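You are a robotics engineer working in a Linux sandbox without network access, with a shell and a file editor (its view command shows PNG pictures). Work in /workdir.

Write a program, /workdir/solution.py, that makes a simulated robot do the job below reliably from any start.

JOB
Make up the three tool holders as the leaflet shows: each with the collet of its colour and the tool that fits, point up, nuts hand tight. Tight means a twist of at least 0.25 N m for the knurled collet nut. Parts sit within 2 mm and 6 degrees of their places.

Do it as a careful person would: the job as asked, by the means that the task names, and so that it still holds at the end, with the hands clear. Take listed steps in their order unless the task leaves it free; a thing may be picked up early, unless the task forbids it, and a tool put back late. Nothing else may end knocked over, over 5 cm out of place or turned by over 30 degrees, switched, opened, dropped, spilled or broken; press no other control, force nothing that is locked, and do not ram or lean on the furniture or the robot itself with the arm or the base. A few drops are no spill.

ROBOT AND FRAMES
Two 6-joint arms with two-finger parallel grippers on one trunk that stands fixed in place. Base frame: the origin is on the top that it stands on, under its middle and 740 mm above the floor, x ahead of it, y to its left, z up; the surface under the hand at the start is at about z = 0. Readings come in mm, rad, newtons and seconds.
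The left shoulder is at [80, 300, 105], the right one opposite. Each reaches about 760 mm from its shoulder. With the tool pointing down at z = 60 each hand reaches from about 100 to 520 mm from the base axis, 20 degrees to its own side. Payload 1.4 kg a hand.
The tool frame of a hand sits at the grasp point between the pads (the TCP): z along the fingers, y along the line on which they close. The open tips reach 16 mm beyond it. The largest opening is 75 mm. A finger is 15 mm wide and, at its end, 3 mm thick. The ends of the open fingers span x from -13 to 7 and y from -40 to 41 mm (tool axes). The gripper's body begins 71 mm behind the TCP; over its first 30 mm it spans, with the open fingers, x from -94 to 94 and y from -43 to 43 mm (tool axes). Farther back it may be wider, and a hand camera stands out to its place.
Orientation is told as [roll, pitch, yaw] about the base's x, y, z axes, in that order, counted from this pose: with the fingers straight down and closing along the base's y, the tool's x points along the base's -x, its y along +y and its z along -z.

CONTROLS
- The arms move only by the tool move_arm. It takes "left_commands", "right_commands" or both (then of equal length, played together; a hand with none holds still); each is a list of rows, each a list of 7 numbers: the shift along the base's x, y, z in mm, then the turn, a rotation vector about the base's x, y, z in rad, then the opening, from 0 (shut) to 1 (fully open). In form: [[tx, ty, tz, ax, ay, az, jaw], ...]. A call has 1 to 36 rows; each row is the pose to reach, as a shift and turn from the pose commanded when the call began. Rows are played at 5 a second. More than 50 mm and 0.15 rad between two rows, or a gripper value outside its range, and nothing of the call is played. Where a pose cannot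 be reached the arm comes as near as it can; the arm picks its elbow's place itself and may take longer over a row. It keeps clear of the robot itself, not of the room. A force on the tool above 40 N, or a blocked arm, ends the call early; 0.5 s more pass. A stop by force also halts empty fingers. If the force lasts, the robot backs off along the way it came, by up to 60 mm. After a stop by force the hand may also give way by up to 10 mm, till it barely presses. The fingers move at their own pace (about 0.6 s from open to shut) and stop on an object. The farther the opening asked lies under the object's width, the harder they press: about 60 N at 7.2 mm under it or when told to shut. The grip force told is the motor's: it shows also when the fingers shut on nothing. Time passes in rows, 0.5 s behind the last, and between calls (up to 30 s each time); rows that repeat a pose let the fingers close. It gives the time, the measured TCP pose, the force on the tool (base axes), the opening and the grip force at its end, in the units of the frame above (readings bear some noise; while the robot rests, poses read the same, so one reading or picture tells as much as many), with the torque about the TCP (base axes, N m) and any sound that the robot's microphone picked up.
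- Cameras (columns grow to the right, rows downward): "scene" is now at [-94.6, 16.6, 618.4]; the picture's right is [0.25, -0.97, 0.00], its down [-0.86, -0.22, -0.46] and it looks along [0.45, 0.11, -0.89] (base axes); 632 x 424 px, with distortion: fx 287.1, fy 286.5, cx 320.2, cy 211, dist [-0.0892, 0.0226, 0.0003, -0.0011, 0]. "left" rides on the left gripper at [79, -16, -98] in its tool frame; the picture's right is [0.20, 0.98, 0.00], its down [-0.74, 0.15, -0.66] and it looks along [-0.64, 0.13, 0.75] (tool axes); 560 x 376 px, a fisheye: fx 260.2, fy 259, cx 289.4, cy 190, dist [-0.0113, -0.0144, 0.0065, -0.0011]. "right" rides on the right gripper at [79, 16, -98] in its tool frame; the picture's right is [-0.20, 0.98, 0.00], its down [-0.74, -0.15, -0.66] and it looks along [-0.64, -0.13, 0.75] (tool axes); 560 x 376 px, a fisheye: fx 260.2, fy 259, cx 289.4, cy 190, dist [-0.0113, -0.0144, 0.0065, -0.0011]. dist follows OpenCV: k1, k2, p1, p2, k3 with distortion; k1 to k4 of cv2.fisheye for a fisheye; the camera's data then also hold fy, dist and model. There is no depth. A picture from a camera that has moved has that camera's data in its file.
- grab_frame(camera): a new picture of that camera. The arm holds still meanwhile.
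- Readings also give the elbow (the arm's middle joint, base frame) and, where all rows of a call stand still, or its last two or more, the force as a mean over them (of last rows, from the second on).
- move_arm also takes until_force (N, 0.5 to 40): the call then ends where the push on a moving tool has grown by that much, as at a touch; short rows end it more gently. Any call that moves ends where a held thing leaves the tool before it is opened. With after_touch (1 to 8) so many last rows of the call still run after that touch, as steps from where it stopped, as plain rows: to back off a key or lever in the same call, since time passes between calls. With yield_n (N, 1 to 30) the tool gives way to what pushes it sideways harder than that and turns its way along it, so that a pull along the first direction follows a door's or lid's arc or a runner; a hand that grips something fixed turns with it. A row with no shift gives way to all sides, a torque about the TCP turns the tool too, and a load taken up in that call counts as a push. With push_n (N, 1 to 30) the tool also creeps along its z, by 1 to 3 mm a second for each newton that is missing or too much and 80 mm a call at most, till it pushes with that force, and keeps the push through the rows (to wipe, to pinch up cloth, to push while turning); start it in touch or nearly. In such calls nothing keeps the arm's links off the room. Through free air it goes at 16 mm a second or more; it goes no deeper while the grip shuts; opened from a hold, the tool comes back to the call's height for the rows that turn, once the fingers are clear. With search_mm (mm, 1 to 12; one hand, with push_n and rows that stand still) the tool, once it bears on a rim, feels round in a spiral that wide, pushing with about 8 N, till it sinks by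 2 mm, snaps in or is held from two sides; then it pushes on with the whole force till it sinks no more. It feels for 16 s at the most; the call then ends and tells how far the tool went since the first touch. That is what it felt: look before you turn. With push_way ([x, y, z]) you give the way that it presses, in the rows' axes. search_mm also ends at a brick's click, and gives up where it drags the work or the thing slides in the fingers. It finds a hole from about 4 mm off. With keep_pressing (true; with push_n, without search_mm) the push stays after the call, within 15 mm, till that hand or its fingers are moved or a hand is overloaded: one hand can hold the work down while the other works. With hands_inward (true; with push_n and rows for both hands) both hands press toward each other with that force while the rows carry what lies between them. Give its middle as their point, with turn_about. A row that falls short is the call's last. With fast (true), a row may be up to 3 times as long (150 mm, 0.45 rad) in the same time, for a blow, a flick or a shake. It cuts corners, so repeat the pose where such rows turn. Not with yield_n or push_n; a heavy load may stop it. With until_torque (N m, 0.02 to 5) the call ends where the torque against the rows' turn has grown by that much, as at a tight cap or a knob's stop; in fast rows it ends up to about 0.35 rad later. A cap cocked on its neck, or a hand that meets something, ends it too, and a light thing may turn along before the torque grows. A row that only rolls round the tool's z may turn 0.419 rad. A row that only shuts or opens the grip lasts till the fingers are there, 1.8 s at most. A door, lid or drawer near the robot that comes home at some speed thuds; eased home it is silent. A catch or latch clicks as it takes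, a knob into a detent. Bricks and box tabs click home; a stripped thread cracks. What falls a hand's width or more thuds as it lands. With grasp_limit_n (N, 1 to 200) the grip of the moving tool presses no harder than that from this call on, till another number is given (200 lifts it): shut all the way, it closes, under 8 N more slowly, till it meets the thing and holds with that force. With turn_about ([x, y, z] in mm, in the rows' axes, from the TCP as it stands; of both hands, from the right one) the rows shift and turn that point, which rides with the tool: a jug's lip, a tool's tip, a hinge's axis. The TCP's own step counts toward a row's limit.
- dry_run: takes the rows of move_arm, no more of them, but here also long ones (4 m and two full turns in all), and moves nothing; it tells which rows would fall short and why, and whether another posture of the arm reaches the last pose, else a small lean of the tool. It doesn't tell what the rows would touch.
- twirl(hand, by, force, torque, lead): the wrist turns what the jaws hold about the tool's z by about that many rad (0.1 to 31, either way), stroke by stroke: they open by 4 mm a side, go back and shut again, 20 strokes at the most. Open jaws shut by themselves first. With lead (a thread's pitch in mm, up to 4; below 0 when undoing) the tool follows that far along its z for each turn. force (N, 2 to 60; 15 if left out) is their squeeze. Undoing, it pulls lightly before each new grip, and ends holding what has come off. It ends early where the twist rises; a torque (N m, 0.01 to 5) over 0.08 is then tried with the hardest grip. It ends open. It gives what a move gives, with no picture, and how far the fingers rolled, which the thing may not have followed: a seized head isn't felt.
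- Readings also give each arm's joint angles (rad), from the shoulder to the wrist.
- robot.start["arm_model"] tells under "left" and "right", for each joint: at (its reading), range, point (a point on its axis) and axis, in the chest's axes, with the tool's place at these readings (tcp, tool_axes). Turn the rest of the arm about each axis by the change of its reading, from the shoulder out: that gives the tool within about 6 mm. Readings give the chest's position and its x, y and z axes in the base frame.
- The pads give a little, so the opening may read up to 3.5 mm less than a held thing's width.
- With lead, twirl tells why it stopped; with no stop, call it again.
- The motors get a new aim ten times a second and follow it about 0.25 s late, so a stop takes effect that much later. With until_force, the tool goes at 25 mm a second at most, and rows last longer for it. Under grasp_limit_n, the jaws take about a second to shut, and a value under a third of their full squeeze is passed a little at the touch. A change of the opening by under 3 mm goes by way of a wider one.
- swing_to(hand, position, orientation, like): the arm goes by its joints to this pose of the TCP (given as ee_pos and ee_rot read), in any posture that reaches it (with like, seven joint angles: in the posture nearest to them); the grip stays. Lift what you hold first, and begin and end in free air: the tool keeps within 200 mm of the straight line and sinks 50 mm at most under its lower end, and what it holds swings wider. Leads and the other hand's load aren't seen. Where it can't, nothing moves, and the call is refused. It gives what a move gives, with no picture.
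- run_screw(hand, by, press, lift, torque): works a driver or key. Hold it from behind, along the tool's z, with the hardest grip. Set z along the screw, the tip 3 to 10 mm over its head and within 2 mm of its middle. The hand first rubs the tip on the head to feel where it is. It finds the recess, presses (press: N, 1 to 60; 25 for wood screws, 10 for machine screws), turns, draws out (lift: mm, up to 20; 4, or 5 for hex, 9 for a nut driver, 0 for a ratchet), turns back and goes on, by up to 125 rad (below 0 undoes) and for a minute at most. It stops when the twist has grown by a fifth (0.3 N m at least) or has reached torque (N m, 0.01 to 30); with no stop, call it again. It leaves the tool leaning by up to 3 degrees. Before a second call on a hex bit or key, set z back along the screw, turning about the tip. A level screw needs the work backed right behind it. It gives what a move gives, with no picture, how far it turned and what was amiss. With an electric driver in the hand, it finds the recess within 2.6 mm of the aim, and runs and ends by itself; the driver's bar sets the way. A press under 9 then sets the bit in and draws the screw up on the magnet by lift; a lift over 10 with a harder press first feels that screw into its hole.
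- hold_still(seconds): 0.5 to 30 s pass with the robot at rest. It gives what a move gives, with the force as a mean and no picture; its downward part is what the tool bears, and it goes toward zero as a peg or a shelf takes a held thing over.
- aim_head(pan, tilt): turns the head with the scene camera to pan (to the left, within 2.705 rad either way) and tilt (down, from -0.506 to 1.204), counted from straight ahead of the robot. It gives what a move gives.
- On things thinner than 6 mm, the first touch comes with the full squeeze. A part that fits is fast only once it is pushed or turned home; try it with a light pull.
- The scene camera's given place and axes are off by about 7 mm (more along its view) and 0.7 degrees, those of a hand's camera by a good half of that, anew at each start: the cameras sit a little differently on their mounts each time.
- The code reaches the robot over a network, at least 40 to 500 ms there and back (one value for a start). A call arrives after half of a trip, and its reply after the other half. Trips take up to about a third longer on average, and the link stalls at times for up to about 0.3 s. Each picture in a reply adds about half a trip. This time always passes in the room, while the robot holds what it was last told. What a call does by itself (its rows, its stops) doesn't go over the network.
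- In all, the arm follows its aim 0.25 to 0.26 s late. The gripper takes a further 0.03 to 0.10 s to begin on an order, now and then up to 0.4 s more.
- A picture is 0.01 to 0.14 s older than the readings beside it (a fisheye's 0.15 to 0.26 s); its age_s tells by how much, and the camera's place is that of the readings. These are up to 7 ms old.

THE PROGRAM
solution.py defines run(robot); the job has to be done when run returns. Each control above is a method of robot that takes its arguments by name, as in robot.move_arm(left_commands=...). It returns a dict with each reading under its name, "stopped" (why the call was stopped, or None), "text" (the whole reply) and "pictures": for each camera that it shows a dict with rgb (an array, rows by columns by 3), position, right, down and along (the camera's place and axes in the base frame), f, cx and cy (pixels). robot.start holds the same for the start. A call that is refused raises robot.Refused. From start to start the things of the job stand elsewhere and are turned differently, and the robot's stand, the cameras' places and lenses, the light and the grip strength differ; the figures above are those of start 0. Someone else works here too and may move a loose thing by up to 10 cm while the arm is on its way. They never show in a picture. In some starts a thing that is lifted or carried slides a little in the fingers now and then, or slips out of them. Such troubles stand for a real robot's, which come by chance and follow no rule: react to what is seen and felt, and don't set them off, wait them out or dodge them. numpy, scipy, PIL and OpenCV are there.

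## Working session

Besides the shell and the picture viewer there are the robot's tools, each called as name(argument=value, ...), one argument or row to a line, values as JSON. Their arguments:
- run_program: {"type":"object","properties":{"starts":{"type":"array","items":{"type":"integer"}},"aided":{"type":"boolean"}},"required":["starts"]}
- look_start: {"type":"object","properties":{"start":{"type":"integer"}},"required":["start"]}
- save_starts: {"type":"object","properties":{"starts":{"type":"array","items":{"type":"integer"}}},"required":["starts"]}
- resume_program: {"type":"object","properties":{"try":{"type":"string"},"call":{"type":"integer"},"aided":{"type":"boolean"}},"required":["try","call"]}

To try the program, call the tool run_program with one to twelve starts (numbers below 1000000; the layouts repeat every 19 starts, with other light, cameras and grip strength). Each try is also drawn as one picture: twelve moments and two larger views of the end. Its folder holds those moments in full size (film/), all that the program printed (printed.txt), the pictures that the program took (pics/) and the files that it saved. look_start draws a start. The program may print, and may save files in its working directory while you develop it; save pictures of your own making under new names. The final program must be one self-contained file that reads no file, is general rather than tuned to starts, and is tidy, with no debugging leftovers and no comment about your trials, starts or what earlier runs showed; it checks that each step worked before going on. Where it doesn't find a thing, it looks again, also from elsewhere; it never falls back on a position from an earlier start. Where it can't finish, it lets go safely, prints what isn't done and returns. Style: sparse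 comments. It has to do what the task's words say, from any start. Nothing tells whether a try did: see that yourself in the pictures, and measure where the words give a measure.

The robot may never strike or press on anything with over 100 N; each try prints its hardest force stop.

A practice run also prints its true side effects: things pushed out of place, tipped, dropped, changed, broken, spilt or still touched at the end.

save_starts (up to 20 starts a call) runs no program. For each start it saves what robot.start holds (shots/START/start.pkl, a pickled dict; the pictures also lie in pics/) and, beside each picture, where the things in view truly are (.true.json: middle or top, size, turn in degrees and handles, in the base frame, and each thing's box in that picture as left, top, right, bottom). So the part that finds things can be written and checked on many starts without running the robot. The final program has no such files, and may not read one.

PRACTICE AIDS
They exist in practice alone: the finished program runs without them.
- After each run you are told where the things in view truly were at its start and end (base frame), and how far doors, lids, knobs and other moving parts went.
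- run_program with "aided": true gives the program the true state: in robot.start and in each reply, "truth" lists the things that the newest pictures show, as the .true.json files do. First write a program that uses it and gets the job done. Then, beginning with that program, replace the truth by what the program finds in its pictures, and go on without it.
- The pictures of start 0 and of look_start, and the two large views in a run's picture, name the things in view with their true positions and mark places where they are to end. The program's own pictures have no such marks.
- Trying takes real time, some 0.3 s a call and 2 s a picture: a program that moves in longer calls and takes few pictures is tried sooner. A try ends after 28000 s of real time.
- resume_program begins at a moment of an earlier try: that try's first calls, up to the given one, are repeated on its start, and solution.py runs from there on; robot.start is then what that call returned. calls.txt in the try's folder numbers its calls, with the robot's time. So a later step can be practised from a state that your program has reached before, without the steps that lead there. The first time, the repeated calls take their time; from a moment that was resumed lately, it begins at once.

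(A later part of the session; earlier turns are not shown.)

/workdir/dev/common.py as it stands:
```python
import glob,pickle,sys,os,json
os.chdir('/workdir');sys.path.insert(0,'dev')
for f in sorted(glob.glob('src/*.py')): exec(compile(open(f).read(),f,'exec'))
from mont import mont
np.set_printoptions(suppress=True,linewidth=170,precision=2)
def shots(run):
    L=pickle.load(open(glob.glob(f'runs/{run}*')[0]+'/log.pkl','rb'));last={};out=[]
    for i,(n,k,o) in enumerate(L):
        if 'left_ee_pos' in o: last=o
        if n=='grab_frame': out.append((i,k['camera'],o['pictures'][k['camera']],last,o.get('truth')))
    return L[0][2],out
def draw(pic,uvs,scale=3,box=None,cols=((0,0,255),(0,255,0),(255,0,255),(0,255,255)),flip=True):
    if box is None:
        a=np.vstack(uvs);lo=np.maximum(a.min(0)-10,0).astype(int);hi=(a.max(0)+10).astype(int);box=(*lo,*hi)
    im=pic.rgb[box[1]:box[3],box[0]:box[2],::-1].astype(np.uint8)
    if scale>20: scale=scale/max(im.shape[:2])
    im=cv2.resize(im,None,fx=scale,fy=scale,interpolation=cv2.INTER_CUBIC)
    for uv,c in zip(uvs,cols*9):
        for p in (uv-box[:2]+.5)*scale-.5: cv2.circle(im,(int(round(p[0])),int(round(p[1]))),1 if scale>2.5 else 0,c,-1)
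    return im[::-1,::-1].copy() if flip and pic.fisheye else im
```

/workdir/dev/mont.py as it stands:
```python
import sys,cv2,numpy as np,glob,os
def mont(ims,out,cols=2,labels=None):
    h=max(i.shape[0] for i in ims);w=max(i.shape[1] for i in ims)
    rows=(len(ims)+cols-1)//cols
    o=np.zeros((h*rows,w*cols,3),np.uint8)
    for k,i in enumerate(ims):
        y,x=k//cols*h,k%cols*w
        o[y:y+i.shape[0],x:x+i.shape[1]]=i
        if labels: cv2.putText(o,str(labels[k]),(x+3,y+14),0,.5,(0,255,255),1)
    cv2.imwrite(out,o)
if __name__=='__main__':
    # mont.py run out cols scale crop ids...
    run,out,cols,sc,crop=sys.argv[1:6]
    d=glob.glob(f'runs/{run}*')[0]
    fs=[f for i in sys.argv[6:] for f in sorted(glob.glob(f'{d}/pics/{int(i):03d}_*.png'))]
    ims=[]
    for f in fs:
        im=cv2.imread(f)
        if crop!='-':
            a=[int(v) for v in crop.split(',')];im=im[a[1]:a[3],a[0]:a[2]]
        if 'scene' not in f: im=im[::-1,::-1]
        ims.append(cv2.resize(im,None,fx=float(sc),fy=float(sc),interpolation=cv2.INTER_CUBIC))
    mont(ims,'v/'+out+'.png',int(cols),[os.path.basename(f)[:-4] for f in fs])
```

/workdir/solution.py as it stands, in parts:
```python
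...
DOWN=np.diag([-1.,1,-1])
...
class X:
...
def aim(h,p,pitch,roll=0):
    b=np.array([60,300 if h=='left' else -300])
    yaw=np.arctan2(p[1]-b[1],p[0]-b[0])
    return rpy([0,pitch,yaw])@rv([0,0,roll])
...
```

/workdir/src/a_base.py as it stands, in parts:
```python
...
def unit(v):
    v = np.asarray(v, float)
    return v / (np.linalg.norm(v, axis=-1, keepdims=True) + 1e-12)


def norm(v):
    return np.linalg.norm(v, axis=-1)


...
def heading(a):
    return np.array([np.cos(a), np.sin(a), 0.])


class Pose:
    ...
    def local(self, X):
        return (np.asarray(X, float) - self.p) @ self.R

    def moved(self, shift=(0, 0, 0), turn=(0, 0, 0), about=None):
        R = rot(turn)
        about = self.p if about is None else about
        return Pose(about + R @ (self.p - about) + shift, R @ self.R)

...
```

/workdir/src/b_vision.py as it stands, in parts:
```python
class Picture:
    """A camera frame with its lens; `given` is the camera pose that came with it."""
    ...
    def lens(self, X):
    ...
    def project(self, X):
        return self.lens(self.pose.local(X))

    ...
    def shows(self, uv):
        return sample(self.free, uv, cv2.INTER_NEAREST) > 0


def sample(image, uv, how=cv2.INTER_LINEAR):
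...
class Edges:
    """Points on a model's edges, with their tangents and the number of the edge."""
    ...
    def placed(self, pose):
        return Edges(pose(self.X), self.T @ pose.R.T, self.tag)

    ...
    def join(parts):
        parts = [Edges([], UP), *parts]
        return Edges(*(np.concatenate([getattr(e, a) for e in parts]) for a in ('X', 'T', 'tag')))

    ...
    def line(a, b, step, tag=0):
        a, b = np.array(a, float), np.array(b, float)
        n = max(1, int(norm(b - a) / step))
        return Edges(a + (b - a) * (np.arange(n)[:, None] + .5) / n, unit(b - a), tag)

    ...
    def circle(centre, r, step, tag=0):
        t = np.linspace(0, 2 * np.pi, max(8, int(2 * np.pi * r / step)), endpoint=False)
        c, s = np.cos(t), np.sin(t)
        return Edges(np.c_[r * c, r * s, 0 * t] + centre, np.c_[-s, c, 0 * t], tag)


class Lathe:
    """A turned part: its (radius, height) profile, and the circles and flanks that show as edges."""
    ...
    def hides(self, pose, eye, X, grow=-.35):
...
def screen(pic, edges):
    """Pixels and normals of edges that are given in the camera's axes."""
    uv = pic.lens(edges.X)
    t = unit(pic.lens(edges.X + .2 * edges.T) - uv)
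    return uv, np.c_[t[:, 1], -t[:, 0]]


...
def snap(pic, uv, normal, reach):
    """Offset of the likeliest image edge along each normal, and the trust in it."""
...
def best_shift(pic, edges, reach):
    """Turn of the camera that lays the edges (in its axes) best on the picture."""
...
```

View /workdir/v/a.png

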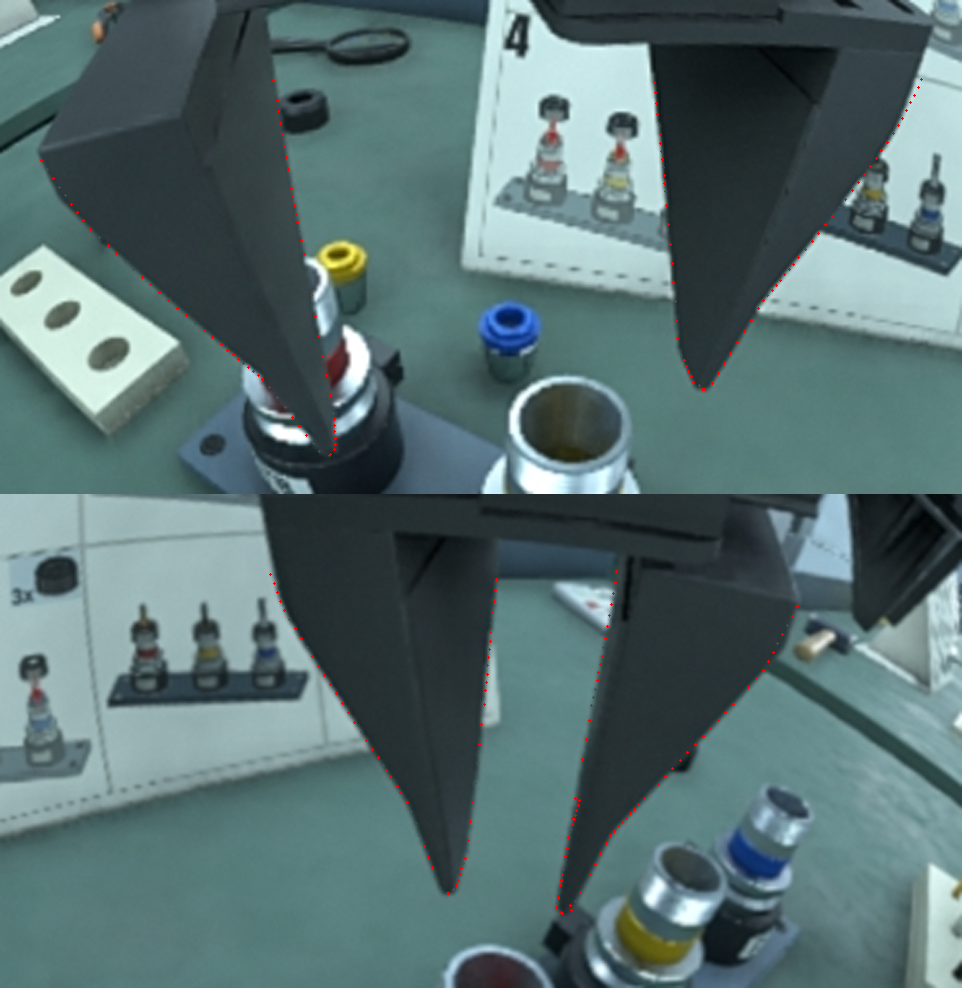

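```bash
cd /workdir; cat > src/c_models.py <<'E'
HOLDER = Lathe([(28.7, 12), (28.7, 43), (23, 45), (23, 49.5), (19, 53), (19, 55), (23, 58.7), (23, 63.7),
                (15.8, 63.7), (15.8, 99), (15, 100.1)],
               [(15, 100.1), (12.4, 100.1), (15.8, 86.8), (15.8, 76.9), (15.8, 63.7), (23, 63.7), (23, 58.7),
                (23, 49.5), (28.7, 43), (28.7, 12)],
               [(15.8, 64, 15.8, 99), (28.7, 13, 28.7, 42)])
NUT = Lathe([(21, 0), (21, 18), (18.5, 22)], [(21, 0), (21, 18), (18.5, 22), (10.5, 22)], [(21, 1, 21, 17)])
SHANKS = dict(red=(4., 66.), yellow=(5., 74.), blue=(6., 83.))
COLLETS = {c: Lathe([(9.3, 0), (13, 24), (13, 30), (10, 30), (10, 34)],
                    [(9.3, 0), (13, 25), (13, 30), (10, 34), (r + .7, 34)], [(13, 25, 13, 30), (9.5, 1, 12.8, 23)])
           for c, (r, _) in SHANKS.items()}
TOOLS = {c: Lathe([(r, 0), (r, h)], [(r, 0), (r, h)], [(r, 1, r, h / 2), (r, h / 2, r, h - 1)])
         for c, (r, h) in SHANKS.items()}
# Sections of a finger in the tool frame: z, near x, far x, inner y, outer y.
FINGER = np.array([(16, 7.2, -4.7, 0, 2.8), (-9.7, 7.1, -26.1, .7, 7.4), (-20, 7.4, -36.1, 1.6, 11.2),
                   (-35, 7.4, -48.3, 2.2, 17.5), (-48, 6.8, -62, 3, 23.4), (-55, 6.8, -75, 3, 24),
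                   (-68, 6.8, -75, 3, 24)])


def finger_corners(gap):
    z, near, far, inner, outer = FINGER.T
    return np.array([np.stack([np.c_[x, side * (y + gap / 2), z] for x, y in
                               ((near, inner), (near, outer), (far, outer), (far, inner))], 1) for side in (-1, 1)])


def fill(mask, uv, value):
    hull = cv2.convexHull(np.round(8 * np.clip(uv.reshape(-1, 2), -3000, 3000)).astype(np.int32))
    cv2.fillConvexPoly(mask, hull, value, shift=3)


def grown(mask, by):
    return cv2.dilate(mask.astype(np.uint8), cv2.getStructuringElement(cv2.MORPH_ELLIPSE, (2 * by + 1,) * 2)) > 0


def gripper_mask(pic, mount, gap):
    mask = np.zeros_like(pic.free)
    for uv in pic.lens(mount.local(finger_corners(gap))):
        for i in range(len(uv) - 1):
            fill(mask, uv[i:i + 2], 1)
    for y in np.linspace(-1, .75, 8) * (gap / 2 + 26):
        body = [(x, y + dy, z) for x in (8, -95) for dy in (0, gap / 8 + 7) for z in (-59, -130)]
        fill(mask, pic.lens(mount.local(body)), 1)
    return mask


def finger_edges(pic, mount, gap):
    parts = []
    for c in finger_corners(gap):
        parts += [Edges.line(c[i, j], c[i + 1, j], 1.5) for j, n in ((0, 1), (1, 4), (3, 2)) for i in range(n)]
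        parts += [Edges.line(c[0, 0], c[0, 3], 1), Edges.line(c[0, 0], c[0, 1], .4)[2:-2]]
    edges = Edges.join(parts)
    uv, normal = screen(pic, edges.placed(mount.inv()))
    mask = gripper_mask(pic, mount, gap)
    return edges[sample(mask, uv + 2 * normal, cv2.INTER_NEAREST) != sample(mask, uv - 2 * normal, cv2.INTER_NEAREST)]


def holder_poses(fixture):
    return [fixture @ Pose((0, y, 0)) for y in (100, 0, -100)]


def fixture_edges(fixture, eye):
    step = norm(eye - fixture.p) / 80
    corners = np.array([(1, 1, 1), (-1, 1, 1), (-1, -1, 1), (1, -1, 1)])
    plate = corners * (39.6, 158.8, 12)
    parts = [Edges.line(plate[i], plate[i - 1], step, 20) for i in range(4)]
    parts += [Edges.circle(c, 5.9, .7 * step, 21) for c in corners * (26.9, 146.9, 12.4)]
    parts = [Edges.join(parts).placed(fixture)]
    label = [Edges.line(UP * 18.5 - 28.9 * heading(a), UP * 36.9 - 28.9 * heading(a), .7 * step, 22)
             for a in (-.58, .58)]
    label += [e[e.X[:, 0] < -24.5] for e in (Edges.circle(UP * z, 28.9, .7 * step, 22) for z in (18.5, 36.9))]
    for pose in holder_poses(fixture):
        parts += [HOLDER.edges(pose, eye, 3), Edges.join(label).placed(pose)]
    edges = Edges.join(parts)
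    for pose in holder_poses(fixture):
        edges = edges[~HOLDER.hides(pose, eye, edges.X)]
    return edges


E
cat > src/d_chain.py <<'E'
class Chain:
    """An arm's geometry, and a running estimate of how the real hand differs from its readings.

    Joints: yaw, shoulder, elbow, wrist pitch, wrist side, roll.
    Errors: six joint zeros, shift and tilt of the base, sag of four joints, the camera's mount.
    """

    SPREAD = np.r_[np.radians([1, 1, 1, 3, 3, 3]), 14, 14, 8, np.radians([.3, .6, .2, .2, .25, .2]),
                   3, 3, 3, np.radians([.35] * 3)]
    PLAY = np.radians([.15, .06, .06, .1, .12, .15])

    def __init__(self, model, chest):
        used = [0, 1, 3, 4, 5, 6]
        point, axis = np.array(model['point'])[used] + chest, np.array(model['axis'])[used]
        tool = Pose(np.array(model['tcp']) + chest, Rotation.from_matrix(np.array(model['tool_axes']).T).as_matrix())
        wrist = point[5] + axis[5] * ((point[4] - point[5]) @ axis[5])
        self.base = np.r_[point[0, :2], point[1, 2]]
        self.wrist = tool.local(wrist)
        self.links = norm(np.diff([self.base, *point[1:4], wrist], axis=0))
        out = unit((wrist - self.base) * (1, 1, 0))
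        sign = np.sign((axis * [UP, *[np.cross(UP, out)] * 3, out, -tool.z]).sum(1))
        spans = np.array(model['range'])[used] - np.array(model['at'])[used, None]
        self.limits = np.sort(self.joints(tool)[:, None] + sign[:, None] * spans)
        self.error = np.zeros(21)
        self.error[13:15] = np.radians([.5, .3])
        self.info = np.diag(self.SPREAD ** -2.)
        self.given_mount = None

    def joints(self, pose):
        offset, upper, fore, hand = self.links
        w = pose(self.wrist) - self.base
        yaw = np.arctan2(w[1], w[0])
        R = rot(-yaw * UP) @ pose.R @ DOWN
        pitch, side, roll = np.arctan2(R[0, 2], R[2, 2]), -np.arcsin(np.clip(R[1, 2], -1, 1)), np.arctan2(*R[1, :2])
        r, z = np.hypot(w[0], w[1]) - offset + hand * np.sin(pitch), w[2] + hand * np.cos(pitch)
        elbow = np.arccos(np.clip((r * r + z * z - upper ** 2 - fore ** 2) / (2 * upper * fore), -1, 1))
        shoulder = np.arctan2(r, z) - np.arctan2(fore * np.sin(elbow), upper + fore * np.cos(elbow))
        return np.array([yaw, shoulder, elbow, pitch + np.pi / 2 - shoulder - elbow, side, roll])

    def skeleton(self, q):
        """Shoulder, elbow, wrist pitch joint and wrist centre."""
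        lean = np.array([np.pi / 2, q[1], q[1] + q[2], q[1] + q[2] + q[3] + np.pi / 2])
        steps = self.links[:, None] * (np.sin(lean)[:, None] * heading(q[0]) + np.cos(lean)[:, None] * UP)
        return self.base + np.cumsum(steps, 0)

    def pose(self, q):
        R = rot(q[0] * UP) @ rot((0, q[1] + q[2] + q[3] - np.pi / 2, 0)) @ rot((q[4], 0, 0)) @ rot(q[5] * UP) @ DOWN
        return Pose(self.skeleton(q)[3] - R @ self.wrist, R)

    def bias(self, q, error):
        weight = self.pose(q)((-35, 0, -100))
        arms = weight - self.skeleton(q)
        levers = np.r_[arms[:3] @ heading(q[0]), -arms[3] @ heading(q[0] + np.pi / 2)] / 100
        return error[:6] + np.r_[0, error[11:15] * (levers - (3, 2.5, 0, 0)), 0]

    def footing(self, error):
        return Pose().moved(error[6:9], (*error[9:11], 0), self.base)

    def mount(self, error=None):
        error = self.error if error is None else error
        return self.given_mount.moved(error[15:18], error[18:21])

    def real(self, q, error=None):
        error = self.error if error is None else error
        return self.footing(error) @ self.pose(q + self.bias(q, error))

    def solve(self, real):
        """Motor angles that bring the real hand to a pose."""
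        q = self.joints(self.footing(self.error).inv() @ real)
        return q - self.bias(q - self.error[:6], self.error)

    def slack(self, q):
        """How far the joints stay from their ends, and the elbow from being stretched."""
        return min((q - self.limits[:, 0]).min(), (self.limits[:, 1] - q).min(), (q[2] - .3) / 2)

    def learn(self, residual, covariance):
        before, weight = self.error, np.linalg.inv(covariance)
        for _ in range(2):
            r = residual(self.error)
            J = np.array([(residual(self.error + d) - r) for d in np.diag(1e-3 * self.SPREAD)]).T / (1e-3 * self.SPREAD)
            info = self.info + J.T @ weight @ J
            self.error = self.error - np.linalg.solve(info, J.T @ weight @ r + self.info @ (self.error - before))
        self.info = info

    def camera_doubt(self, q):
        """Covariances of the camera's pose: from play in the joints, and from the errors' estimate."""
        camera = self.real(q) @ self.mount()
        play = np.array([np.r_[camera.to(self.real(q + d) @ self.mount())] for d in np.diag(self.PLAY)])
        J = np.array([np.r_[camera.to(self.real(q, self.error + d) @ self.mount(self.error + d))]
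                      for d in np.diag(1e-3 * self.SPREAD)]).T / (1e-3 * self.SPREAD)
        return play.T @ play + np.diag([.4] * 3 + [.0015] * 3) ** 2, J @ np.linalg.solve(self.info, J.T)


E
cat > src/e_arm.py <<'E'
class Trouble(Exception):
    """A step did not work out and has to be tried again."""


class Arm(Chain):
    """Moves one hand. `aim` is the pose last commanded, in the terms of the readings."""

    OPENING = 75.

    def __init__(self, robot, name):
        start = robot.start
        super().__init__(start['arm_model'][name], np.array(start['chest position']))
        self.robot, self.name = robot, name
        self.note(start)
        self.aim, self.jaw = self.reading, 1.
        self.held = None

    def note(self, reply):
        self.reply = reply
        get = lambda key: np.array(reply[f'{self.name}_{key}'], float)
        self.reading = Pose(get('ee_pos'), Rotation.from_euler('xyz', get('ee_rot')).as_matrix() @ DOWN)
        self.q = self.joints(self.reading)
        self.gap, self.force, self.torque = float(get('finger_gap')), get('wrist_force'), get('ft_torque')

    @property
    def tool(self):
        return self.real(self.q)

    @property
    def goal(self):
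        return self.real(self.joints(self.aim))

    def play(self, path, gap=None, **options):
        """Runs through motor angles, one set a row; tells why it stopped early, if it did."""
        if gap is not None:
            self.jaw = float(np.clip(gap / self.OPENING, 0, 1))
        for i in range(0, len(path), 36):
            poses = [self.pose(q) for q in path[i:i + 36]]
            rows = [np.r_[(*self.aim.to(p), self.jaw)].tolist() for p in poses]
            self.note(self.robot.move_arm(**{self.name + '_commands': rows}, **options))
            stopped = self.reply['stopped'] or ('out of reach' if 'out of reach' in self.reply['text'] else None)
            self.aim = self.reading if stopped or 'push_n' in options else poses[-1]
            if stopped:
                return stopped

    def between(self, a, b, step):
        """Rows from motor angles a to b that move the hand by at most `step` mm each."""
        poses = [self.pose(q) for q in np.linspace(a, b, 9)]
        moves = [p.to(n) for p, n in zip(poses, poses[1:])]
        count = int(8 * max(max(norm(shift) / step, norm(turn) / .13) for shift, turn in moves)) + 1
        return list(np.linspace(a, b, count + 1)[1:])

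    def straight(self, start, end, step):
        shift, turn = start.to(end)
        count = int(max(norm(shift) / step, norm(turn) / .12)) + 1
        return [self.solve(start.moved(shift * i / count, turn * i / count)) for i in range(1, count + 1)]

    def grip(self, gap, **options):
        self.play([self.joints(self.aim)] * 2, gap, **options)

    def picture(self):
        pic = Picture(self.robot.grab_frame(camera=self.name)['pictures'][self.name])
        if self.given_mount is None:
            self.given_mount = self.reading.inv() @ pic.given
        self.q = self.joints(pic.given @ self.given_mount.inv())
        if self.held is None:
            self.find_mount(pic)
        pic.free[grown(gripper_mask(pic, self.mount(), self.gap), 3)] = 0
        pic.pose = self.tool @ self.mount()
        return pic

    def find_mount(self, pic):
        """Reads the camera's place on the hand from where the fingers show."""
        known = np.linalg.inv(self.info)[16, 16] < .5 ** 2
        start, scale = self.error[15:], self.SPREAD[15:]
        mount = lambda x: self.given_mount.moved(*(start + x * scale).reshape(2, 3))
        edges = finger_edges(pic, self.mount(), self.gap)
        fits = [Fit(pic, lambda x: mount(x).inv(), lambda x: edges, np.r_[a, b, a, 0, 0, 0],
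                    (3, 2, 1.5) if known else (9, 7, 5, 4, 3, 2, 1.5))
                for a in ((0,) if known else (-1, 0, 1)) for b in ((0,) if known else (-1.5, 0, 1.5))]
        fit = max(fits, key=lambda f: f.score)
        self.mount_fit = fit
        if fit.score > .6:
            covariance = np.linalg.inv(fit.info / 2 + .01 * np.eye(6)) + .1 ** 2 * np.eye(6)
            self.learn(lambda error: (error[15:] - start) / scale - fit.x, covariance)


E
cat > dev/logger.py <<'E'
import pickle as _pk, traceback as _tb
class _Log:
    def __init__(s,r): s._r=r;s.start=r.start;s.Refused=r.Refused;s.log=[('start',None,r.start)];s.truth=r.start.get('truth')
    def __getattr__(s,n):
        f=getattr(s._r,n)
        def g(**k):
            o=f(**k);s.log.append((n,k,o))
            if n=='grab_frame' and o.get('truth'):s.truth=o['truth']
            return o
        return g
    def note(s):
        return ' | '.join(l for l in s.log[-1][2]['text'].split('\n') if not l.startswith(('left_','right_','chest','head')) and 'joints allow' not in l)
_run=run
def run(robot):
    global LOG
    LOG=r=_Log(robot);np.set_printoptions(suppress=True,linewidth=170,precision=2)
    try:_run(r)
    except Exception:print(_tb.format_exc())
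    finally:
        _pk.dump(r.log,open('log.pkl','wb'));print('\n'*1600+'.')
E
cat > dev/exlib.py <<'E'
def stance(arm,p,pitch,roll=0):
    d=np.array(p)-arm.base
    return Pose(p,rot(UP*(np.arctan2(d[1],d[0])+roll))@rot((0,-pitch,0))@DOWN)
def locate(arm,F,others=()):
    pic=arm.picture();play,doubt=arm.camera_doubt(arm.q);g=pic.pose
    wide=np.sqrt(np.trace(doubt[3:,3:]))>.02
    if wide:g=g@Pose(R=rot(best_shift(pic,fixture_edges(F,g.p).placed(g.inv()),.15)))
    L=np.linalg.cholesky(play+doubt)*2
    cam=lambda x:g.moved(*(L@x).reshape(2,3))
    def out(x):
        eye=cam(x).p;e=fixture_edges(F,eye)
        for sh,po in others:e=e[~sh.hides(po,eye,e.X,1.5)]
        return e
    f=Fit(pic,lambda x:cam(x).inv(),out,np.zeros(6),(8,6,5,4,3,2,1.5,1.5) if wide else (4,3,2,1.5,1.5))
    pic.fit=f
    if f.score>.45 and f.count>60:
        pic.innov=pic.pose.to(cam(f.x));pic.pose=c=cam(f.x);q=arm.q
        arm.learn(lambda e:np.r_[c.to(arm.real(q,e)@arm.mount(e))],play+L@np.linalg.inv(f.info/4+.05*np.eye(6))@L.T)
    else:pic.innov=None
    return pic
def goto(arm,pose,step=35,**k):
    q=arm.solve(pose)
    if arm.slack(q)<0:print('SLACK',arm.slack(q),q)
    return arm.play(arm.between(arm.joints(arm.aim),q,step)+[q],**k)
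E
cat > dev/ex3.py <<'E'
def run(robot):
    F=Pose([310,-100,0]);rng=np.random.default_rng(0)
    arm=Arm(robot,'right');print(arm.limits.T,arm.links,arm.wrist,arm.q)
    goto(arm,stance(arm,[300,-290,200],.4))
    for p,pi,ro in (([290,-130,180],.3,0),([290,-170,150],.15,.7),([290,-60,160],.3,-.7)):
        goto(arm,stance(arm,p,pi,ro));pic=locate(arm,F)
        print(pic.fit.score,pic.fit.count,pic.innov,'mount',arm.mount_fit.score,arm.error[15:18],np.degrees(arm.error[:6]),arm.error[6:9])
    band=np.array([.008,.007,.012,.008,.008,.008])
    for mode in ('plain','dither2','dither1','same'):
        E=[]
        for i in range(8):
            T=stance(arm,np.array([300,-100,140])+rng.uniform(-2,2,3),.3);q=arm.solve(T)
            if mode=='plain':path=[q,q]
            if mode=='dither2':path=[q+band*a*(-1)**k for k,a in enumerate(np.linspace(2,.5,10)) for _ in range(2)]+[q]*2
            if mode=='dither1':path=[q+band*a*(-1)**k for k,a in enumerate(np.linspace(3,.6,14))]+[q]*2
            if mode=='same':path=[q-band*np.array([1,1,1,-1,1,1])*a for a in (2,4,4,4,3,2,1,.5,0,0)]
            if i==0:goto(arm,T)
            arm.play(path);r=arm.aim.to(arm.reading)[0];err,info=arm.error,arm.info
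            pic=locate(arm,F);arm.error,arm.info=err,info;t=pic.pose@arm.mount().inv()
            E.append(np.r_[r,t.p-T.p,np.degrees(T.to(t)[1]),1000*(arm.q-q)])
        print(mode,'mean',np.mean(E,0),'\n   std',np.std(E,0))
E
cat > dev/build.sh <<'E'
#!/bin/bash
cd /workdir; cat src/*.py "$@" dev/logger.py > solution.py; python3 -m py_compile solution.py
E
chmod +x dev/build.sh; dev/build.sh dev/exlib.py dev/ex3.py
```

```text
(no output)
```

run_program(
  starts=[8],
  aided=true,
)

```text
start 8: the program ran to its end; ended at 63 s after 43 calls; force stops 0; side effects: none; picture: runs/005_start8/film.png
truly, at the start (base frame, mm): red-ringed collet middle [394.0, 102.0, 17.0], turned -128.0 degrees; yellow-ringed collet middle [182.0, -132.0, 17.0], turned 129.0 degrees; spotting drill middle [164.0, -319.0, 41.0], turned -78.0 degrees; blue-ringed collet middle [379.0, 204.0, 17.0], turned -121.0 degrees; knurled collet nut middle [386.0, 330.0, 11.0], turned 38.0 degrees; knurled collet nut middle [162.0, 141.0, 11.0], turned 52.0 degrees; knurled collet nut middle [444.0, -359.0, 11.0], turned 10.0 degrees; collet block middle [285.0, 190.0, 9.0], turned -90.0 degrees; tool block middle [175.0, -374.0, 13.0], turned -78.0 degrees; magnifying glass middle [670.0, 360.0, 9.0], turned -70.0 degrees; leaflet middle [633.0, -38.0, 133.0], turned -93.0 degrees; calculator middle [670.0, -580.0, 10.0], turned -102.0 degrees
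truly, at the end (base frame, mm): red-ringed collet middle [394.0, 102.0, 17.0], turned -128.0 degrees; yellow-ringed collet middle [182.0, -132.0, 17.0], turned 129.0 degrees; spotting drill middle [164.0, -319.0, 41.0], turned -78.0 degrees; blue-ringed collet middle [379.0, 204.0, 17.0], turned -121.0 degrees; thick end mill middle [175.0, -374.0, 46.0], turned -78.0 degrees; knurled collet nut middle [386.0, 330.0, 11.0], turned 38.0 degrees; knurled collet nut middle [162.0, 141.0, 11.0], turned 52.0 degrees; knurled collet nut middle [444.0, -359.0, 11.0], turned 10.0 degrees; collet block middle [285.0, 190.0, 9.0], turned -90.0 degrees; magnifying glass middle [670.0, 360.0, 9.0], turned -70.0 degrees; tool block middle [175.0, -374.0, 13.0], turned -78.0 degrees; leaflet middle [633.0, -38.0, 133.0], turned -93.0 degrees
.01  0.08 -2.16 -1.11  3.13 -1.21  2.08  2.11] 
   std [0.58 0.46 0.87 0.62 0.53 0.89 0.08 0.13 0.09 1.92 2.05 2.91 2.69 1.84 2.74]
Traceback (most recent call last):
  File "solution.py", line 627, in run
    try:_run(r)
        ~~~~^^^
  File "solution.py", line 607, in run
    arm.play(path);r=arm.aim.to(arm.reading)[0];err,info=arm.error,arm.info
    ~~~~~~~~^^^^^^
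  File "solution.py", line 518, in play
    self.note(self.robot.move_arm(**{self.name + '_commands': rows}, **options))
              ~~~~~~~~~~~~~~~~~~~^^^^^^^^^^^^^^^^^^^^^^^^^^^^^^^^^^^^^^^^^^^^^^
  File "solution.py", line 617, in g
    o=f(**k);s.log.append((n,k,o))
Refused: row 2 steps farther than a row can; nothing moved

































































































































































































































































































































































































































































































































































































































































































































































































































































































































































































































































































































































































































































































































































































































































































































































































































































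.
```

```bash
cd /workdir; grep . $(ls -d runs/* | tail -1)/printed.txt
```

```text
[[-2.58 -1.54 -0.21 -2.87 -1.54 -2.06]
 [ 3.02  2.06  2.81  0.21  1.54  2.06]] [ 20.   264.   252.23  74.05] [ -44.01    0.03 -166.34] [ 0.01  0.46  1.04  0.11  0.   -0.01]
0.6914357310014314 820.734212698699 (array([-4.14,  4.86, -0.62]), array([-0.  , -0.06,  0.01])) mount 0.8652856646420438 [-1.55 -1.35  0.41] [ 0.26 -0.37 -0.24 -1.93 -1.94  0.9 ] [-9.79  4.37  0.06]
0.6422501454019849 687.2076555801239 (array([-0.79,  0.92,  0.52]), array([ 0.01, -0.  , -0.  ])) mount 0.8531500648834104 [-1.45 -1.26  0.49] [-0.42 -0.73 -0.16 -1.4  -1.45  1.49] [-8.72  8.61 -1.55]
0.6950148898723366 929.9299226491864 (array([-0.35,  0.99, -2.11]), array([-0.01,  0.  , -0.  ])) mount 0.8708194528021721 [-1.37 -1.19  0.61] [-0.48  0.06 -0.36 -1.68 -1.29  1.52] [-10.71   6.87  -0.1 ]
plain mean [ 0.27 -0.37 -2.24 -0.05 -0.77 -2.65 -0.44  0.33 -0.15 -2.42  6.87  2.25 -0.44 -0.09  0.17] 
   std [0.69 1.02 1.21 0.91 1.3  1.29 0.21 0.18 0.24 2.52 3.89 4.79 4.99 1.42 0.83]
dither2 mean [-0.2  -0.16 -0.14 -0.75 -0.34 -0.47 -0.07  0.01  0.08 -2.16 -1.11  3.13 -1.21  2.08  2.11] 
   std [0.58 0.46 0.87 0.62 0.53 0.89 0.08 0.13 0.09 1.92 2.05 2.91 2.69 1.84 2.74]
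Traceback (most recent call last):
  File "solution.py", line 627, in run
    try:_run(r)
        ~~~~^^^
  File "solution.py", line 607, in run
    arm.play(path);r=arm.aim.to(arm.reading)[0];err,info=arm.error,arm.info
    ~~~~~~~~^^^^^^
  File "solution.py", line 518, in play
    self.note(self.robot.move_arm(**{self.name + '_commands': rows}, **options))
              ~~~~~~~~~~~~~~~~~~~^^^^^^^^^^^^^^^^^^^^^^^^^^^^^^^^^^^^^^^^^^^^^^
  File "solution.py", line 617, in g
    o=f(**k);s.log.append((n,k,o))
Refused: row 2 steps farther than a row can; nothing moved
.
```

```bash
cd /workdir; cat > dev/logger.py <<'E'
import pickle as _pk, traceback as _tb, time as _tm, builtins as _bi
_out=[]
def print(*a): _out.append('[%d] '%(len(LOG.log)-1)+' '.join(('%.2f'%v if isinstance(v,(float,np.floating)) else str(v)) for v in a))
class _Log:
    def __init__(s,r): s._r=r;s.start=r.start;s.Refused=r.Refused;s.log=[('start',None,r.start)];s.truth=r.start.get('truth');s.T={};s.extra=[]
    def __getattr__(s,n):
        f=getattr(s._r,n)
        def g(**k):
            t=_tm.time();o=f(**k);s.log.append((n,k,o));s.T.setdefault(n,[]).append(_tm.time()-t)
            if n=='grab_frame' and o.get('truth'):s.truth=o['truth']
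            return o
        return g
    def note(s):
        return ' | '.join(l for l in s.log[-1][2]['text'].split('\n') if not l.startswith(('left_','right_','chest','head')) and 'joints allow' not in l)
    def true(s,name,near):
        c=[t for t in s.truth or () if name in t['name']]
        if not c:return None
        t=min(c,key=lambda t:norm(np.array(t['centre'])-near));return t['centre'],t['tilt'],t['yaw'],t['foot_top_z']
_run=run
def run(robot):
    global LOG
    LOG=r=_Log(robot);np.set_printoptions(suppress=True,linewidth=170,precision=2);t=_tm.time()
    try:_run(r)
    except Exception:print(_tb.format_exc());_bi.print('CRASH')
    finally:
        print('wall',_tm.time()-t,'cpu',_tm.process_time(),{k:(len(v),round(sum(v))) for k,v in r.T.items()})
        _pk.dump(r.log,open('log.pkl','wb'));open('log.txt','w').write('\n'.join(_out)+'\n');_pk.dump(r.extra,open('extra.pkl','wb'))
E
cat > dev/ex3.py <<'E'
def run(robot):
    rng=np.random.default_rng(0)
    arm=Arm(robot,'right')
    goto(arm,stance(arm,[300,-290,200],.4));goto(arm,stance(arm,[300,-100,160],.4))
    band=np.array([.008,.007,-.012,.008,.006,.006])
    M=dict(plain=lambda q:[q,q],
     d2=lambda q:[q+band*a*(-1)**k for k,a in enumerate(np.linspace(1.5,.4,10)) for _ in range(2)]+[q],
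     d1=lambda q:[q+band*a*(-1)**k for k,a in enumerate(np.linspace(2.5,.6,14))]+[q],
     d1s=lambda q:[q+band*a*(-1)**k for k,a in enumerate(np.linspace(1.5,.3,24))]+[q],
     d1l=lambda q:[q+band*a*(-1)**k for k,a in enumerate(np.linspace(2.5,.3,35))]+[q],
     same=lambda q:[q-band*a for a in (2,4,4,3,2,1,.5,0,0)],
     sameslow=lambda q:[q-band*a for a in (3,3,*np.linspace(3,0,14))])
    for mode,f in M.items():
        E=[]
        for i in range(14):
            T=stance(arm,np.array([300,-100,160])+rng.uniform(-3,3,3),.4);q=arm.solve(T)
            arm.play(f(q));E.append(np.r_[arm.aim.to(arm.reading)[0],1000*(arm.q-q)])
        print(mode,'mean',np.mean(E,0),'std',np.std(E,0),LOG.note())
E
dev/build.sh dev/exlib.py dev/ex3.py
```

```text
(no output)
```

run_program(
  starts=[8],
  aided=true,
)

```text
start 8: the program ran to its end; ended at 405 s after 100 calls; force stops 0; side effects: none; picture: runs/006_start8/film.png
truly, at the start (base frame, mm): red-ringed collet middle [394.0, 102.0, 17.0], turned -128.0 degrees; yellow-ringed collet middle [182.0, -132.0, 17.0], turned 129.0 degrees; spotting drill middle [164.0, -319.0, 41.0], turned -78.0 degrees; blue-ringed collet middle [379.0, 204.0, 17.0], turned -121.0 degrees; knurled collet nut middle [386.0, 330.0, 11.0], turned 38.0 degrees; knurled collet nut middle [162.0, 141.0, 11.0], turned 52.0 degrees; knurled collet nut middle [444.0, -359.0, 11.0], turned 10.0 degrees; collet block middle [285.0, 190.0, 9.0], turned -90.0 degrees; tool block middle [175.0, -374.0, 13.0], turned -78.0 degrees; magnifying glass middle [670.0, 360.0, 9.0], turned -70.0 degrees; leaflet middle [633.0, -38.0, 133.0], turned -93.0 degrees; calculator middle [670.0, -580.0, 10.0], turned -102.0 degrees
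truly, at the end (base frame, mm): red-ringed collet middle [394.0, 102.0, 17.0], turned -128.0 degrees; thin end mill middle [187.0, -429.0, 37.0], turned -78.0 degrees; yellow-ringed collet middle [182.0, -132.0, 17.0], turned 129.0 degrees; spotting drill middle [164.0, -319.0, 41.0], turned -78.0 degrees; blue-ringed collet middle [379.0, 204.0, 17.0], turned -121.0 degrees; thick end mill middle [175.0, -374.0, 46.0], turned -78.0 degrees; knurled collet nut middle [386.0, 330.0, 11.0], turned 38.0 degrees; knurled collet nut middle [162.0, 141.0, 11.0], turned 52.0 degrees; knurled collet nut middle [444.0, -359.0, 11.0], turned 10.0 degrees; collet block middle [285.0, 190.0, 9.0], turned -90.0 degrees; magnifying glass middle [670.0, 360.0, 9.0], turned -70.0 degrees; tool block middle [175.0, -374.0, 13.0], turned -78.0 degrees; leaflet middle [633.0, -38.0, 133.0], turned -93.0 degrees
```

```bash
cd /workdir; cat $(ls -d runs/* | tail -1)/log.txt
```

```text
[16] plain mean [-0.9  -0.44 -1.21 -0.48 -1.54  5.69 -1.24  2.42  0.31] std [1.26 0.87 1.84 3.11 4.46 7.03 4.71 1.59 1.21] t: 17.1
[30] d2 mean [-0.5  -0.22 -0.98  0.72  1.32  1.77  0.96 -0.8  -1.4 ] std [0.43 0.58 0.74 1.53 1.76 3.19 2.1  1.7  1.2 ] t: 83.6
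[44] d1 mean [-0.44 -0.19 -0.99 -0.05  1.71  1.45  1.04  0.54 -1.43] std [0.38 0.49 0.55 1.55 2.03 2.45 1.33 1.6  1.49] t: 133.3
[58] d1s mean [-0.54 -0.03 -0.35  0.54  1.17 -0.39  2.42  0.44 -1.83] std [0.28 0.31 0.53 1.28 1.23 2.15 2.28 1.71 1.52] t: 210.9
[72] d1l mean [-0.47 -0.22 -0.35  0.07  1.63 -1.    3.35  0.56 -0.36] std [0.34 0.42 0.48 1.53 1.27 2.17 1.38 2.26 1.83] t: 319.4
[86] same mean [ 0.04 -1.77 -0.26 -3.6  -6.65  7.96 -3.89 -3.56 -7.44] std [0.54 0.41 0.45 2.2  2.41 2.6  1.96 2.83 2.92] t: 352.2
[100] sameslow mean [ 0.07 -1.51 -0.19 -2.98 -5.45  6.42 -3.06 -2.84 -4.44] std [0.5  0.43 0.56 1.37 2.14 3.51 2.77 2.22 1.62] t: 404.6
[100] wall 337.60 cpu 0.79 {'move_arm': (100, 337)}
```

```bash
cd /workdir; cat > dev/posed.py <<'E'
exec(open('/workdir/dev/common.py').read());exec(open('dev/exlib.py').read())
class Fake:
    def __init__(s,st):s.start=st
    def grab_frame(s,camera):return {'pictures':{camera:s.d}}
out=[]
for run in('003','004_start1','004_start8'):
    st,S=shots(run);r=Fake(st);arms={h:Arm(r,h) for h in HANDS};I={h:[] for h in HANDS}
    if run=='003':S=S[3:8]+S[:3]+S[13:15]+S[8:13]
    for i,c,d,last,tr in S:
        if c=='scene':continue
        r.d=d;a=arms[c];a.note(last);pic=locate(a,Pose([310,-100,0]))
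        if pic.innov is not None:I[c].append(np.r_[pic.innov[0],np.degrees(pic.innov[1]),pic.fit.score,a.mount_fit.score])
        elif pic.fit.count>60:print('fail',run,i,pic.fit.score)
        out.append((run,i,c,d,pic.pose.p,pic.pose.R,pic.free,tr,pic.innov is not None and pic.fit.count>200))
    for h in HANDS:print(run,h,len(I[h]),'rms',np.sqrt(np.mean(np.square(I[h][2:]),0)),'min',np.min(I[h],0)[6:])
pickle.dump(out,open('/tmp/posed.pkl','wb'))
E
time python3 dev/posed.py
cat > /tmp/t7.py <<'E'
exec(open('/workdir/dev/common.py').read())
V=[]
for run,i,c,d,p,R,free,tr,ok in pickle.load(open('/tmp/posed.pkl','rb')):
    pic=Picture(d);pic.pose=Pose(p,R);pic.free=free
    if ok:V.append((pic,tr,run))
for name,sh in(('nut',NUT),('yellow',COLLETS['yellow']),('red',COLLETS['red']),('blue',COLLETS['blue'])):
    C=np.array(sh.circles,float);Fl=np.array(sh.flanks,float);C0=C.copy();obs=[];off={}
    for pic,tr,run in V:
        for t in tr:
            p=np.array(t['centre'])*[1,1,0]
            if name in t['name'] and norm(p-pic.pose.p)<290 and pic.shows(pic.project(p)):obs.append((pic,p));off[tuple(p)]=np.zeros(3)
    keys=list(off);nc=len(C);n=2*nc+2*len(Fl)
    for reach in(3,3,2,2,1.5,1.5,1.5):
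        N=n+2*len(keys);A=np.eye(N)*1.;b=np.zeros(N);stt={};s2=Lathe(sh.profile*[.97,.99],C,Fl)
        for pic,p in obs:
            o=p+off[tuple(p)];e=s2.edges(Pose(o),pic.pose.p,1.5)
            for h in holder_poses(Pose([310,-100,0])):e=e[~HOLDER.hides(h,pic.pose.p,e.X,3)]
            e=e[pic.shows(pic.project(e.X))]
            if len(e)<20:continue
            uv,nn=screen(pic,e.placed(pic.pose.inv()));miss,trs=snap(pic,uv,nn,reach);rad=unit((e.X-o)*[1,1,0])
            f=lambda D:((pic.project(e.X+1e-3*D)-uv)*nn).sum(1)/1e-3
            J=np.zeros((len(e),N))
            for k in range(nc):J[:,2*k]=f(rad)*(e.tag==k);J[:,2*k+1]=f(UP)*(e.tag==k)
            for k,(r0,z0,r1,z1) in enumerate(Fl):
                s=(e.X[:,2]-z0)/(z1-z0);J[:,2*nc+2*k]=f(rad)*(e.tag==nc+k)*(1-s);J[:,2*nc+2*k+1]=f(rad)*(e.tag==nc+k)*s
            j=n+2*keys.index(tuple(p));J[:,j]=f(np.eye(3)[0]);J[:,j+1]=f(np.eye(3)[1])
            w=trs/(1+(miss/(reach/2))**2)**2;A+=J.T@(J*w[:,None]);b+=J.T@(w*miss)
            for t in set(e.tag):stt.setdefault(t,[]).extend((trs*np.exp(-(miss/.8)**2))[e.tag==t])
        d=np.linalg.solve(A,b);C+=d[:2*nc].reshape(-1,2);Fl[:,[0,2]]+=d[2*nc:n].reshape(-1,2)
        for j,k in enumerate(keys):off[k][:2]+=d[n+2*j:][:2]
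    print(name,len(obs),C.round(1).tolist(),Fl.round(1).tolist(),[round(float(np.mean(v)),2) for t,v in sorted(stt.items())],np.array(list(off.values()))[:,:2].round(1).tolist())
E
python3 /tmp/t7.py
```

```text
003 left 5 rms [0.7  0.33 0.66 0.23 0.12 0.33 0.7  0.89] min [0.55 0.85]
003 right 7 rms [0.26 0.54 0.53 0.22 0.11 0.22 0.73 0.85] min [0.55 0.83]
004_start1 left 22 rms [0.63 0.7  0.48 0.11 0.15 0.17 0.74 0.84] min [0.65 0.76]
004_start1 right 36 rms [0.43 0.59 0.27 0.1  0.08 0.16 0.76 0.83] min [0.53 0.71]
004_start8 left 22 rms [0.81 0.63 0.47 0.1  0.16 0.16 0.69 0.86] min [0.57 0.77]
004_start8 right 35 rms [0.59 0.47 0.47 0.11 0.14 0.14 0.68 0.83] min [0.46 0.72]
nut 7 [[20.9, 1.6], [21.0, 17.7], [18.6, 21.9], [10.1, 22.1]] [[20.5, 1.0, 20.6, 17.0]] [0.8, 0.69, 0.83, 0.94, 0.85] [[0.1, -0.3]]
yellow 22 [[9.4, 1.5], [12.2, 25.4], [13.0, 30.3], [10.5, 33.5], [5.4, 34.2]] [[11.7, 25.0, 13.1, 30.0], [9.6, 1.0, 12.2, 23.0]] [0.69, 0.7, 0.6, 0.75, 0.71, 0.58] [[0.2, -0.0], [0.1, 0.8]]
red 20 [[9.4, 1.0], [12.6, 25.7], [12.9, 29.6], [10.4, 33.2], [4.3, 33.9]] [[12.5, 25.0, 12.8, 30.0], [9.7, 1.0, 12.1, 23.0]] [0.77, 0.82, 0.72, 0.64, 0.86, 0.87, 0.63] [[-0.4, 0.3], [0.1, 0.5]]
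blue 17 [[9.0, 0.6], [12.7, 26.3], [12.9, 30.2], [10.3, 33.8], [6.4, 34.2]] [[12.7, 25.0, 12.8, 30.0], [9.9, 1.0, 12.1, 23.0]] [0.65, 0.78, 0.79, 0.58, 0.92, 0.92, 0.65] [[0.4, 0.6]]
real	0m9.885s
user	0m9.977s
sys	0m0.693s
```

```bash
cd /workdir; python3 - <<'E'
s=open('src/c_models.py').read()
s=s.replace("""NUT = Lathe([(21, 0), (21, 18), (18.5, 22)], [(21, 0), (21, 18), (18.5, 22), (10.5, 22)], [(21, 1, 21, 17)])""","""NUT = Lathe([(20.8, 0), (20.8, 17.7), (18.6, 22)], [(20.8, 1.2), (21, 17.7), (18.6, 22), (10.1, 22), (16.3, 0)],
            [(20.7, 1, 20.7, 17)])""")
s=s.replace("""Lathe([(9.3, 0), (13, 24), (13, 30), (10, 30), (10, 34)],
                    [(9.3, 0), (13, 25), (13, 30), (10, 34), (r + .7, 34)], [(13, 25, 13, 30), (9.5, 1, 12.8, 23)])""","""Lathe([(9.3, 0), (12.1, 23), (12.8, 24.5), (12.8, 30), (10.4, 30), (10.4, 34)],
                    [(9.3, .8), (12.7, 25.8), (12.9, 30), (10.4, 33.8), (r + .4, 34)],
                    [(12.8, 25, 12.8, 30), (9.7, 1, 12.1, 23)])""")
open('src/c_models.py','w').write(s)
E
cat > /tmp/t8.py <<'E'
exec(open('/workdir/dev/common.py').read())
St={};ims=[]
for s in range(19):
    d=pickle.load(open(f'shots/{s}/start.pkl','rb'));pic=Picture(d['pictures']['scene']);T=json.load(open(f'shots/{s}/pics/000_scene.true.json'))['things']
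    mg=[t for t in T if 'magn' in t['name']][0]['centre'];F=Pose([mg[0]-360,mg[1]-460,0]);g=pic.given
    g=g@Pose(R=rot(best_shift(pic,fixture_edges(F,g.p).placed(g.inv()),.04)))
    cam=lambda x:g.moved(x[:3]*7,x[3:]*.012)
    f=Fit(pic,lambda x:cam(x).inv(),lambda x:fixture_edges(F,cam(x).p),np.zeros(6),(3,2,1.5,1.5));pic.pose=cam(f.x)
    X=np.stack(np.meshgrid(np.arange(100,500,10),np.arange(-400,400,10),[0]),-1).reshape(-1,3)
    L=np.log(pic.rgb+8);ref=np.median(sample(L,pic.project(X)),0);L=L-ref
    fe=np.dstack([L.mean(2),L[...,0]-L[...,1],L[...,2]-L[...,1]])
    if s%4==0:print(s,round(f.score,2),pic.given.to(pic.pose)[0],np.exp(ref)-8,pic.f,pic.k[:4])
    add=lambda k,X:St.setdefault(k,[]).extend(sample(fe,pic.project(np.array(X))))
    ring=lambda r,z:Edges.circle(UP*z,r,1).X
    for t in T:
        p=np.array(t['centre'])*[1,1,0];n=t['name']
        if 'box' not in t:continue
        if 'ringed' in n:add(n,p+ring(9,32))
        if 'nut' in n:add('nut',p+ring(15,22));add('around',p+ring(33,11))
        if 'block' in n:add('block',Pose(p,rot(UP*np.radians(t['yaw'])))([(x,y,t['size'][2]) for x in(-30,30) for y in(-15,0,15)]))
        if 'mill' in n or 'drill' in n:add(n,[p+UP*z for z in range(35,68,3)])
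        if n=='leaflet':
            P=Pose(p,rot(UP*np.radians(t['yaw']+90)))
            if s in(1,5,9,12):
                e=Edges.join([Edges.line((-96,y,0),(10,y,265),8) for y in(-210,210)]+[Edges.line((x,-210,z),(x,210,z),8) for x,z in((-96,0),(10,265),(96,0))])
                ims.append(draw(pic,[pic.project(P(e.X))],450))
    add('plate',F([(-20,50,12),(-20,-50,12),(0,145,12)]))
for k,v in St.items():print(k.ljust(22),np.percentile(v,[5,50,95],axis=0).T.round(2).tolist())
mont(ims,'v/a.png',4)
E
python3 /tmp/t8.py
```

```text
0 0.81 [  2.76  -0.16 -10.76] [ 98.35 142.13 140.86] [287.1 286.5] [-0.09  0.02  0.   -0.  ]
4 0.74 [  8.66  -4.06 -14.08] [101.   151.26 149.32] [275.7 275.1] [-0.09  0.02  0.   -0.  ]
8 0.81 [-1.83 -0.58  0.16] [ 87.01 120.52 120.73] [362.  361.2] [-0.09  0.02  0.   -0.  ]
12 0.7 [-0.48 -2.44 -4.84] [ 99.47 139.8  133.89] [348.2 347.4] [-0.09  0.02  0.   -0.  ]
16 0.73 [-8.93  2.22  7.84] [ 97.66 131.07 124.61] [348.  347.2] [-0.09  0.02  0.   -0.  ]
red-ringed collet      [[-0.54, -0.22, 0.19], [0.76, 1.12, 1.41], [-0.04, -0.01, 0.03]]
thin end mill          [[-0.36, -0.03, 0.23], [0.28, 0.35, 0.38], [-0.76, -0.56, -0.26]]
yellow-ringed collet   [[-0.34, 0.12, 0.47], [0.28, 0.35, 0.39], [-1.57, -0.88, -0.45]]
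spotting drill         [[-1.18, -0.89, -0.5], [-0.05, 0.04, 0.12], [-0.07, -0.0, 0.06]]
thick end mill         [[0.0, 0.31, 0.48], [0.11, 0.17, 0.19], [-0.04, -0.02, -0.0]]
nut                    [[-0.62, -0.32, 0.11], [0.06, 0.14, 0.18], [0.05, 0.08, 0.1]]
around                 [[-0.31, -0.09, 0.04], [-0.02, 0.01, 0.04], [-0.01, -0.0, 0.02]]
block                  [[0.23, 0.62, 0.75], [0.12, 0.22, 0.31], [-0.03, 0.01, 0.06]]
plate                  [[-0.18, 0.09, 0.18], [0.02, 0.05, 0.09], [0.13, 0.15, 0.19]]
blue-ringed collet     [[-0.51, -0.15, 0.17], [-0.55, -0.29, -0.11], [0.36, 0.57, 0.71]]
```

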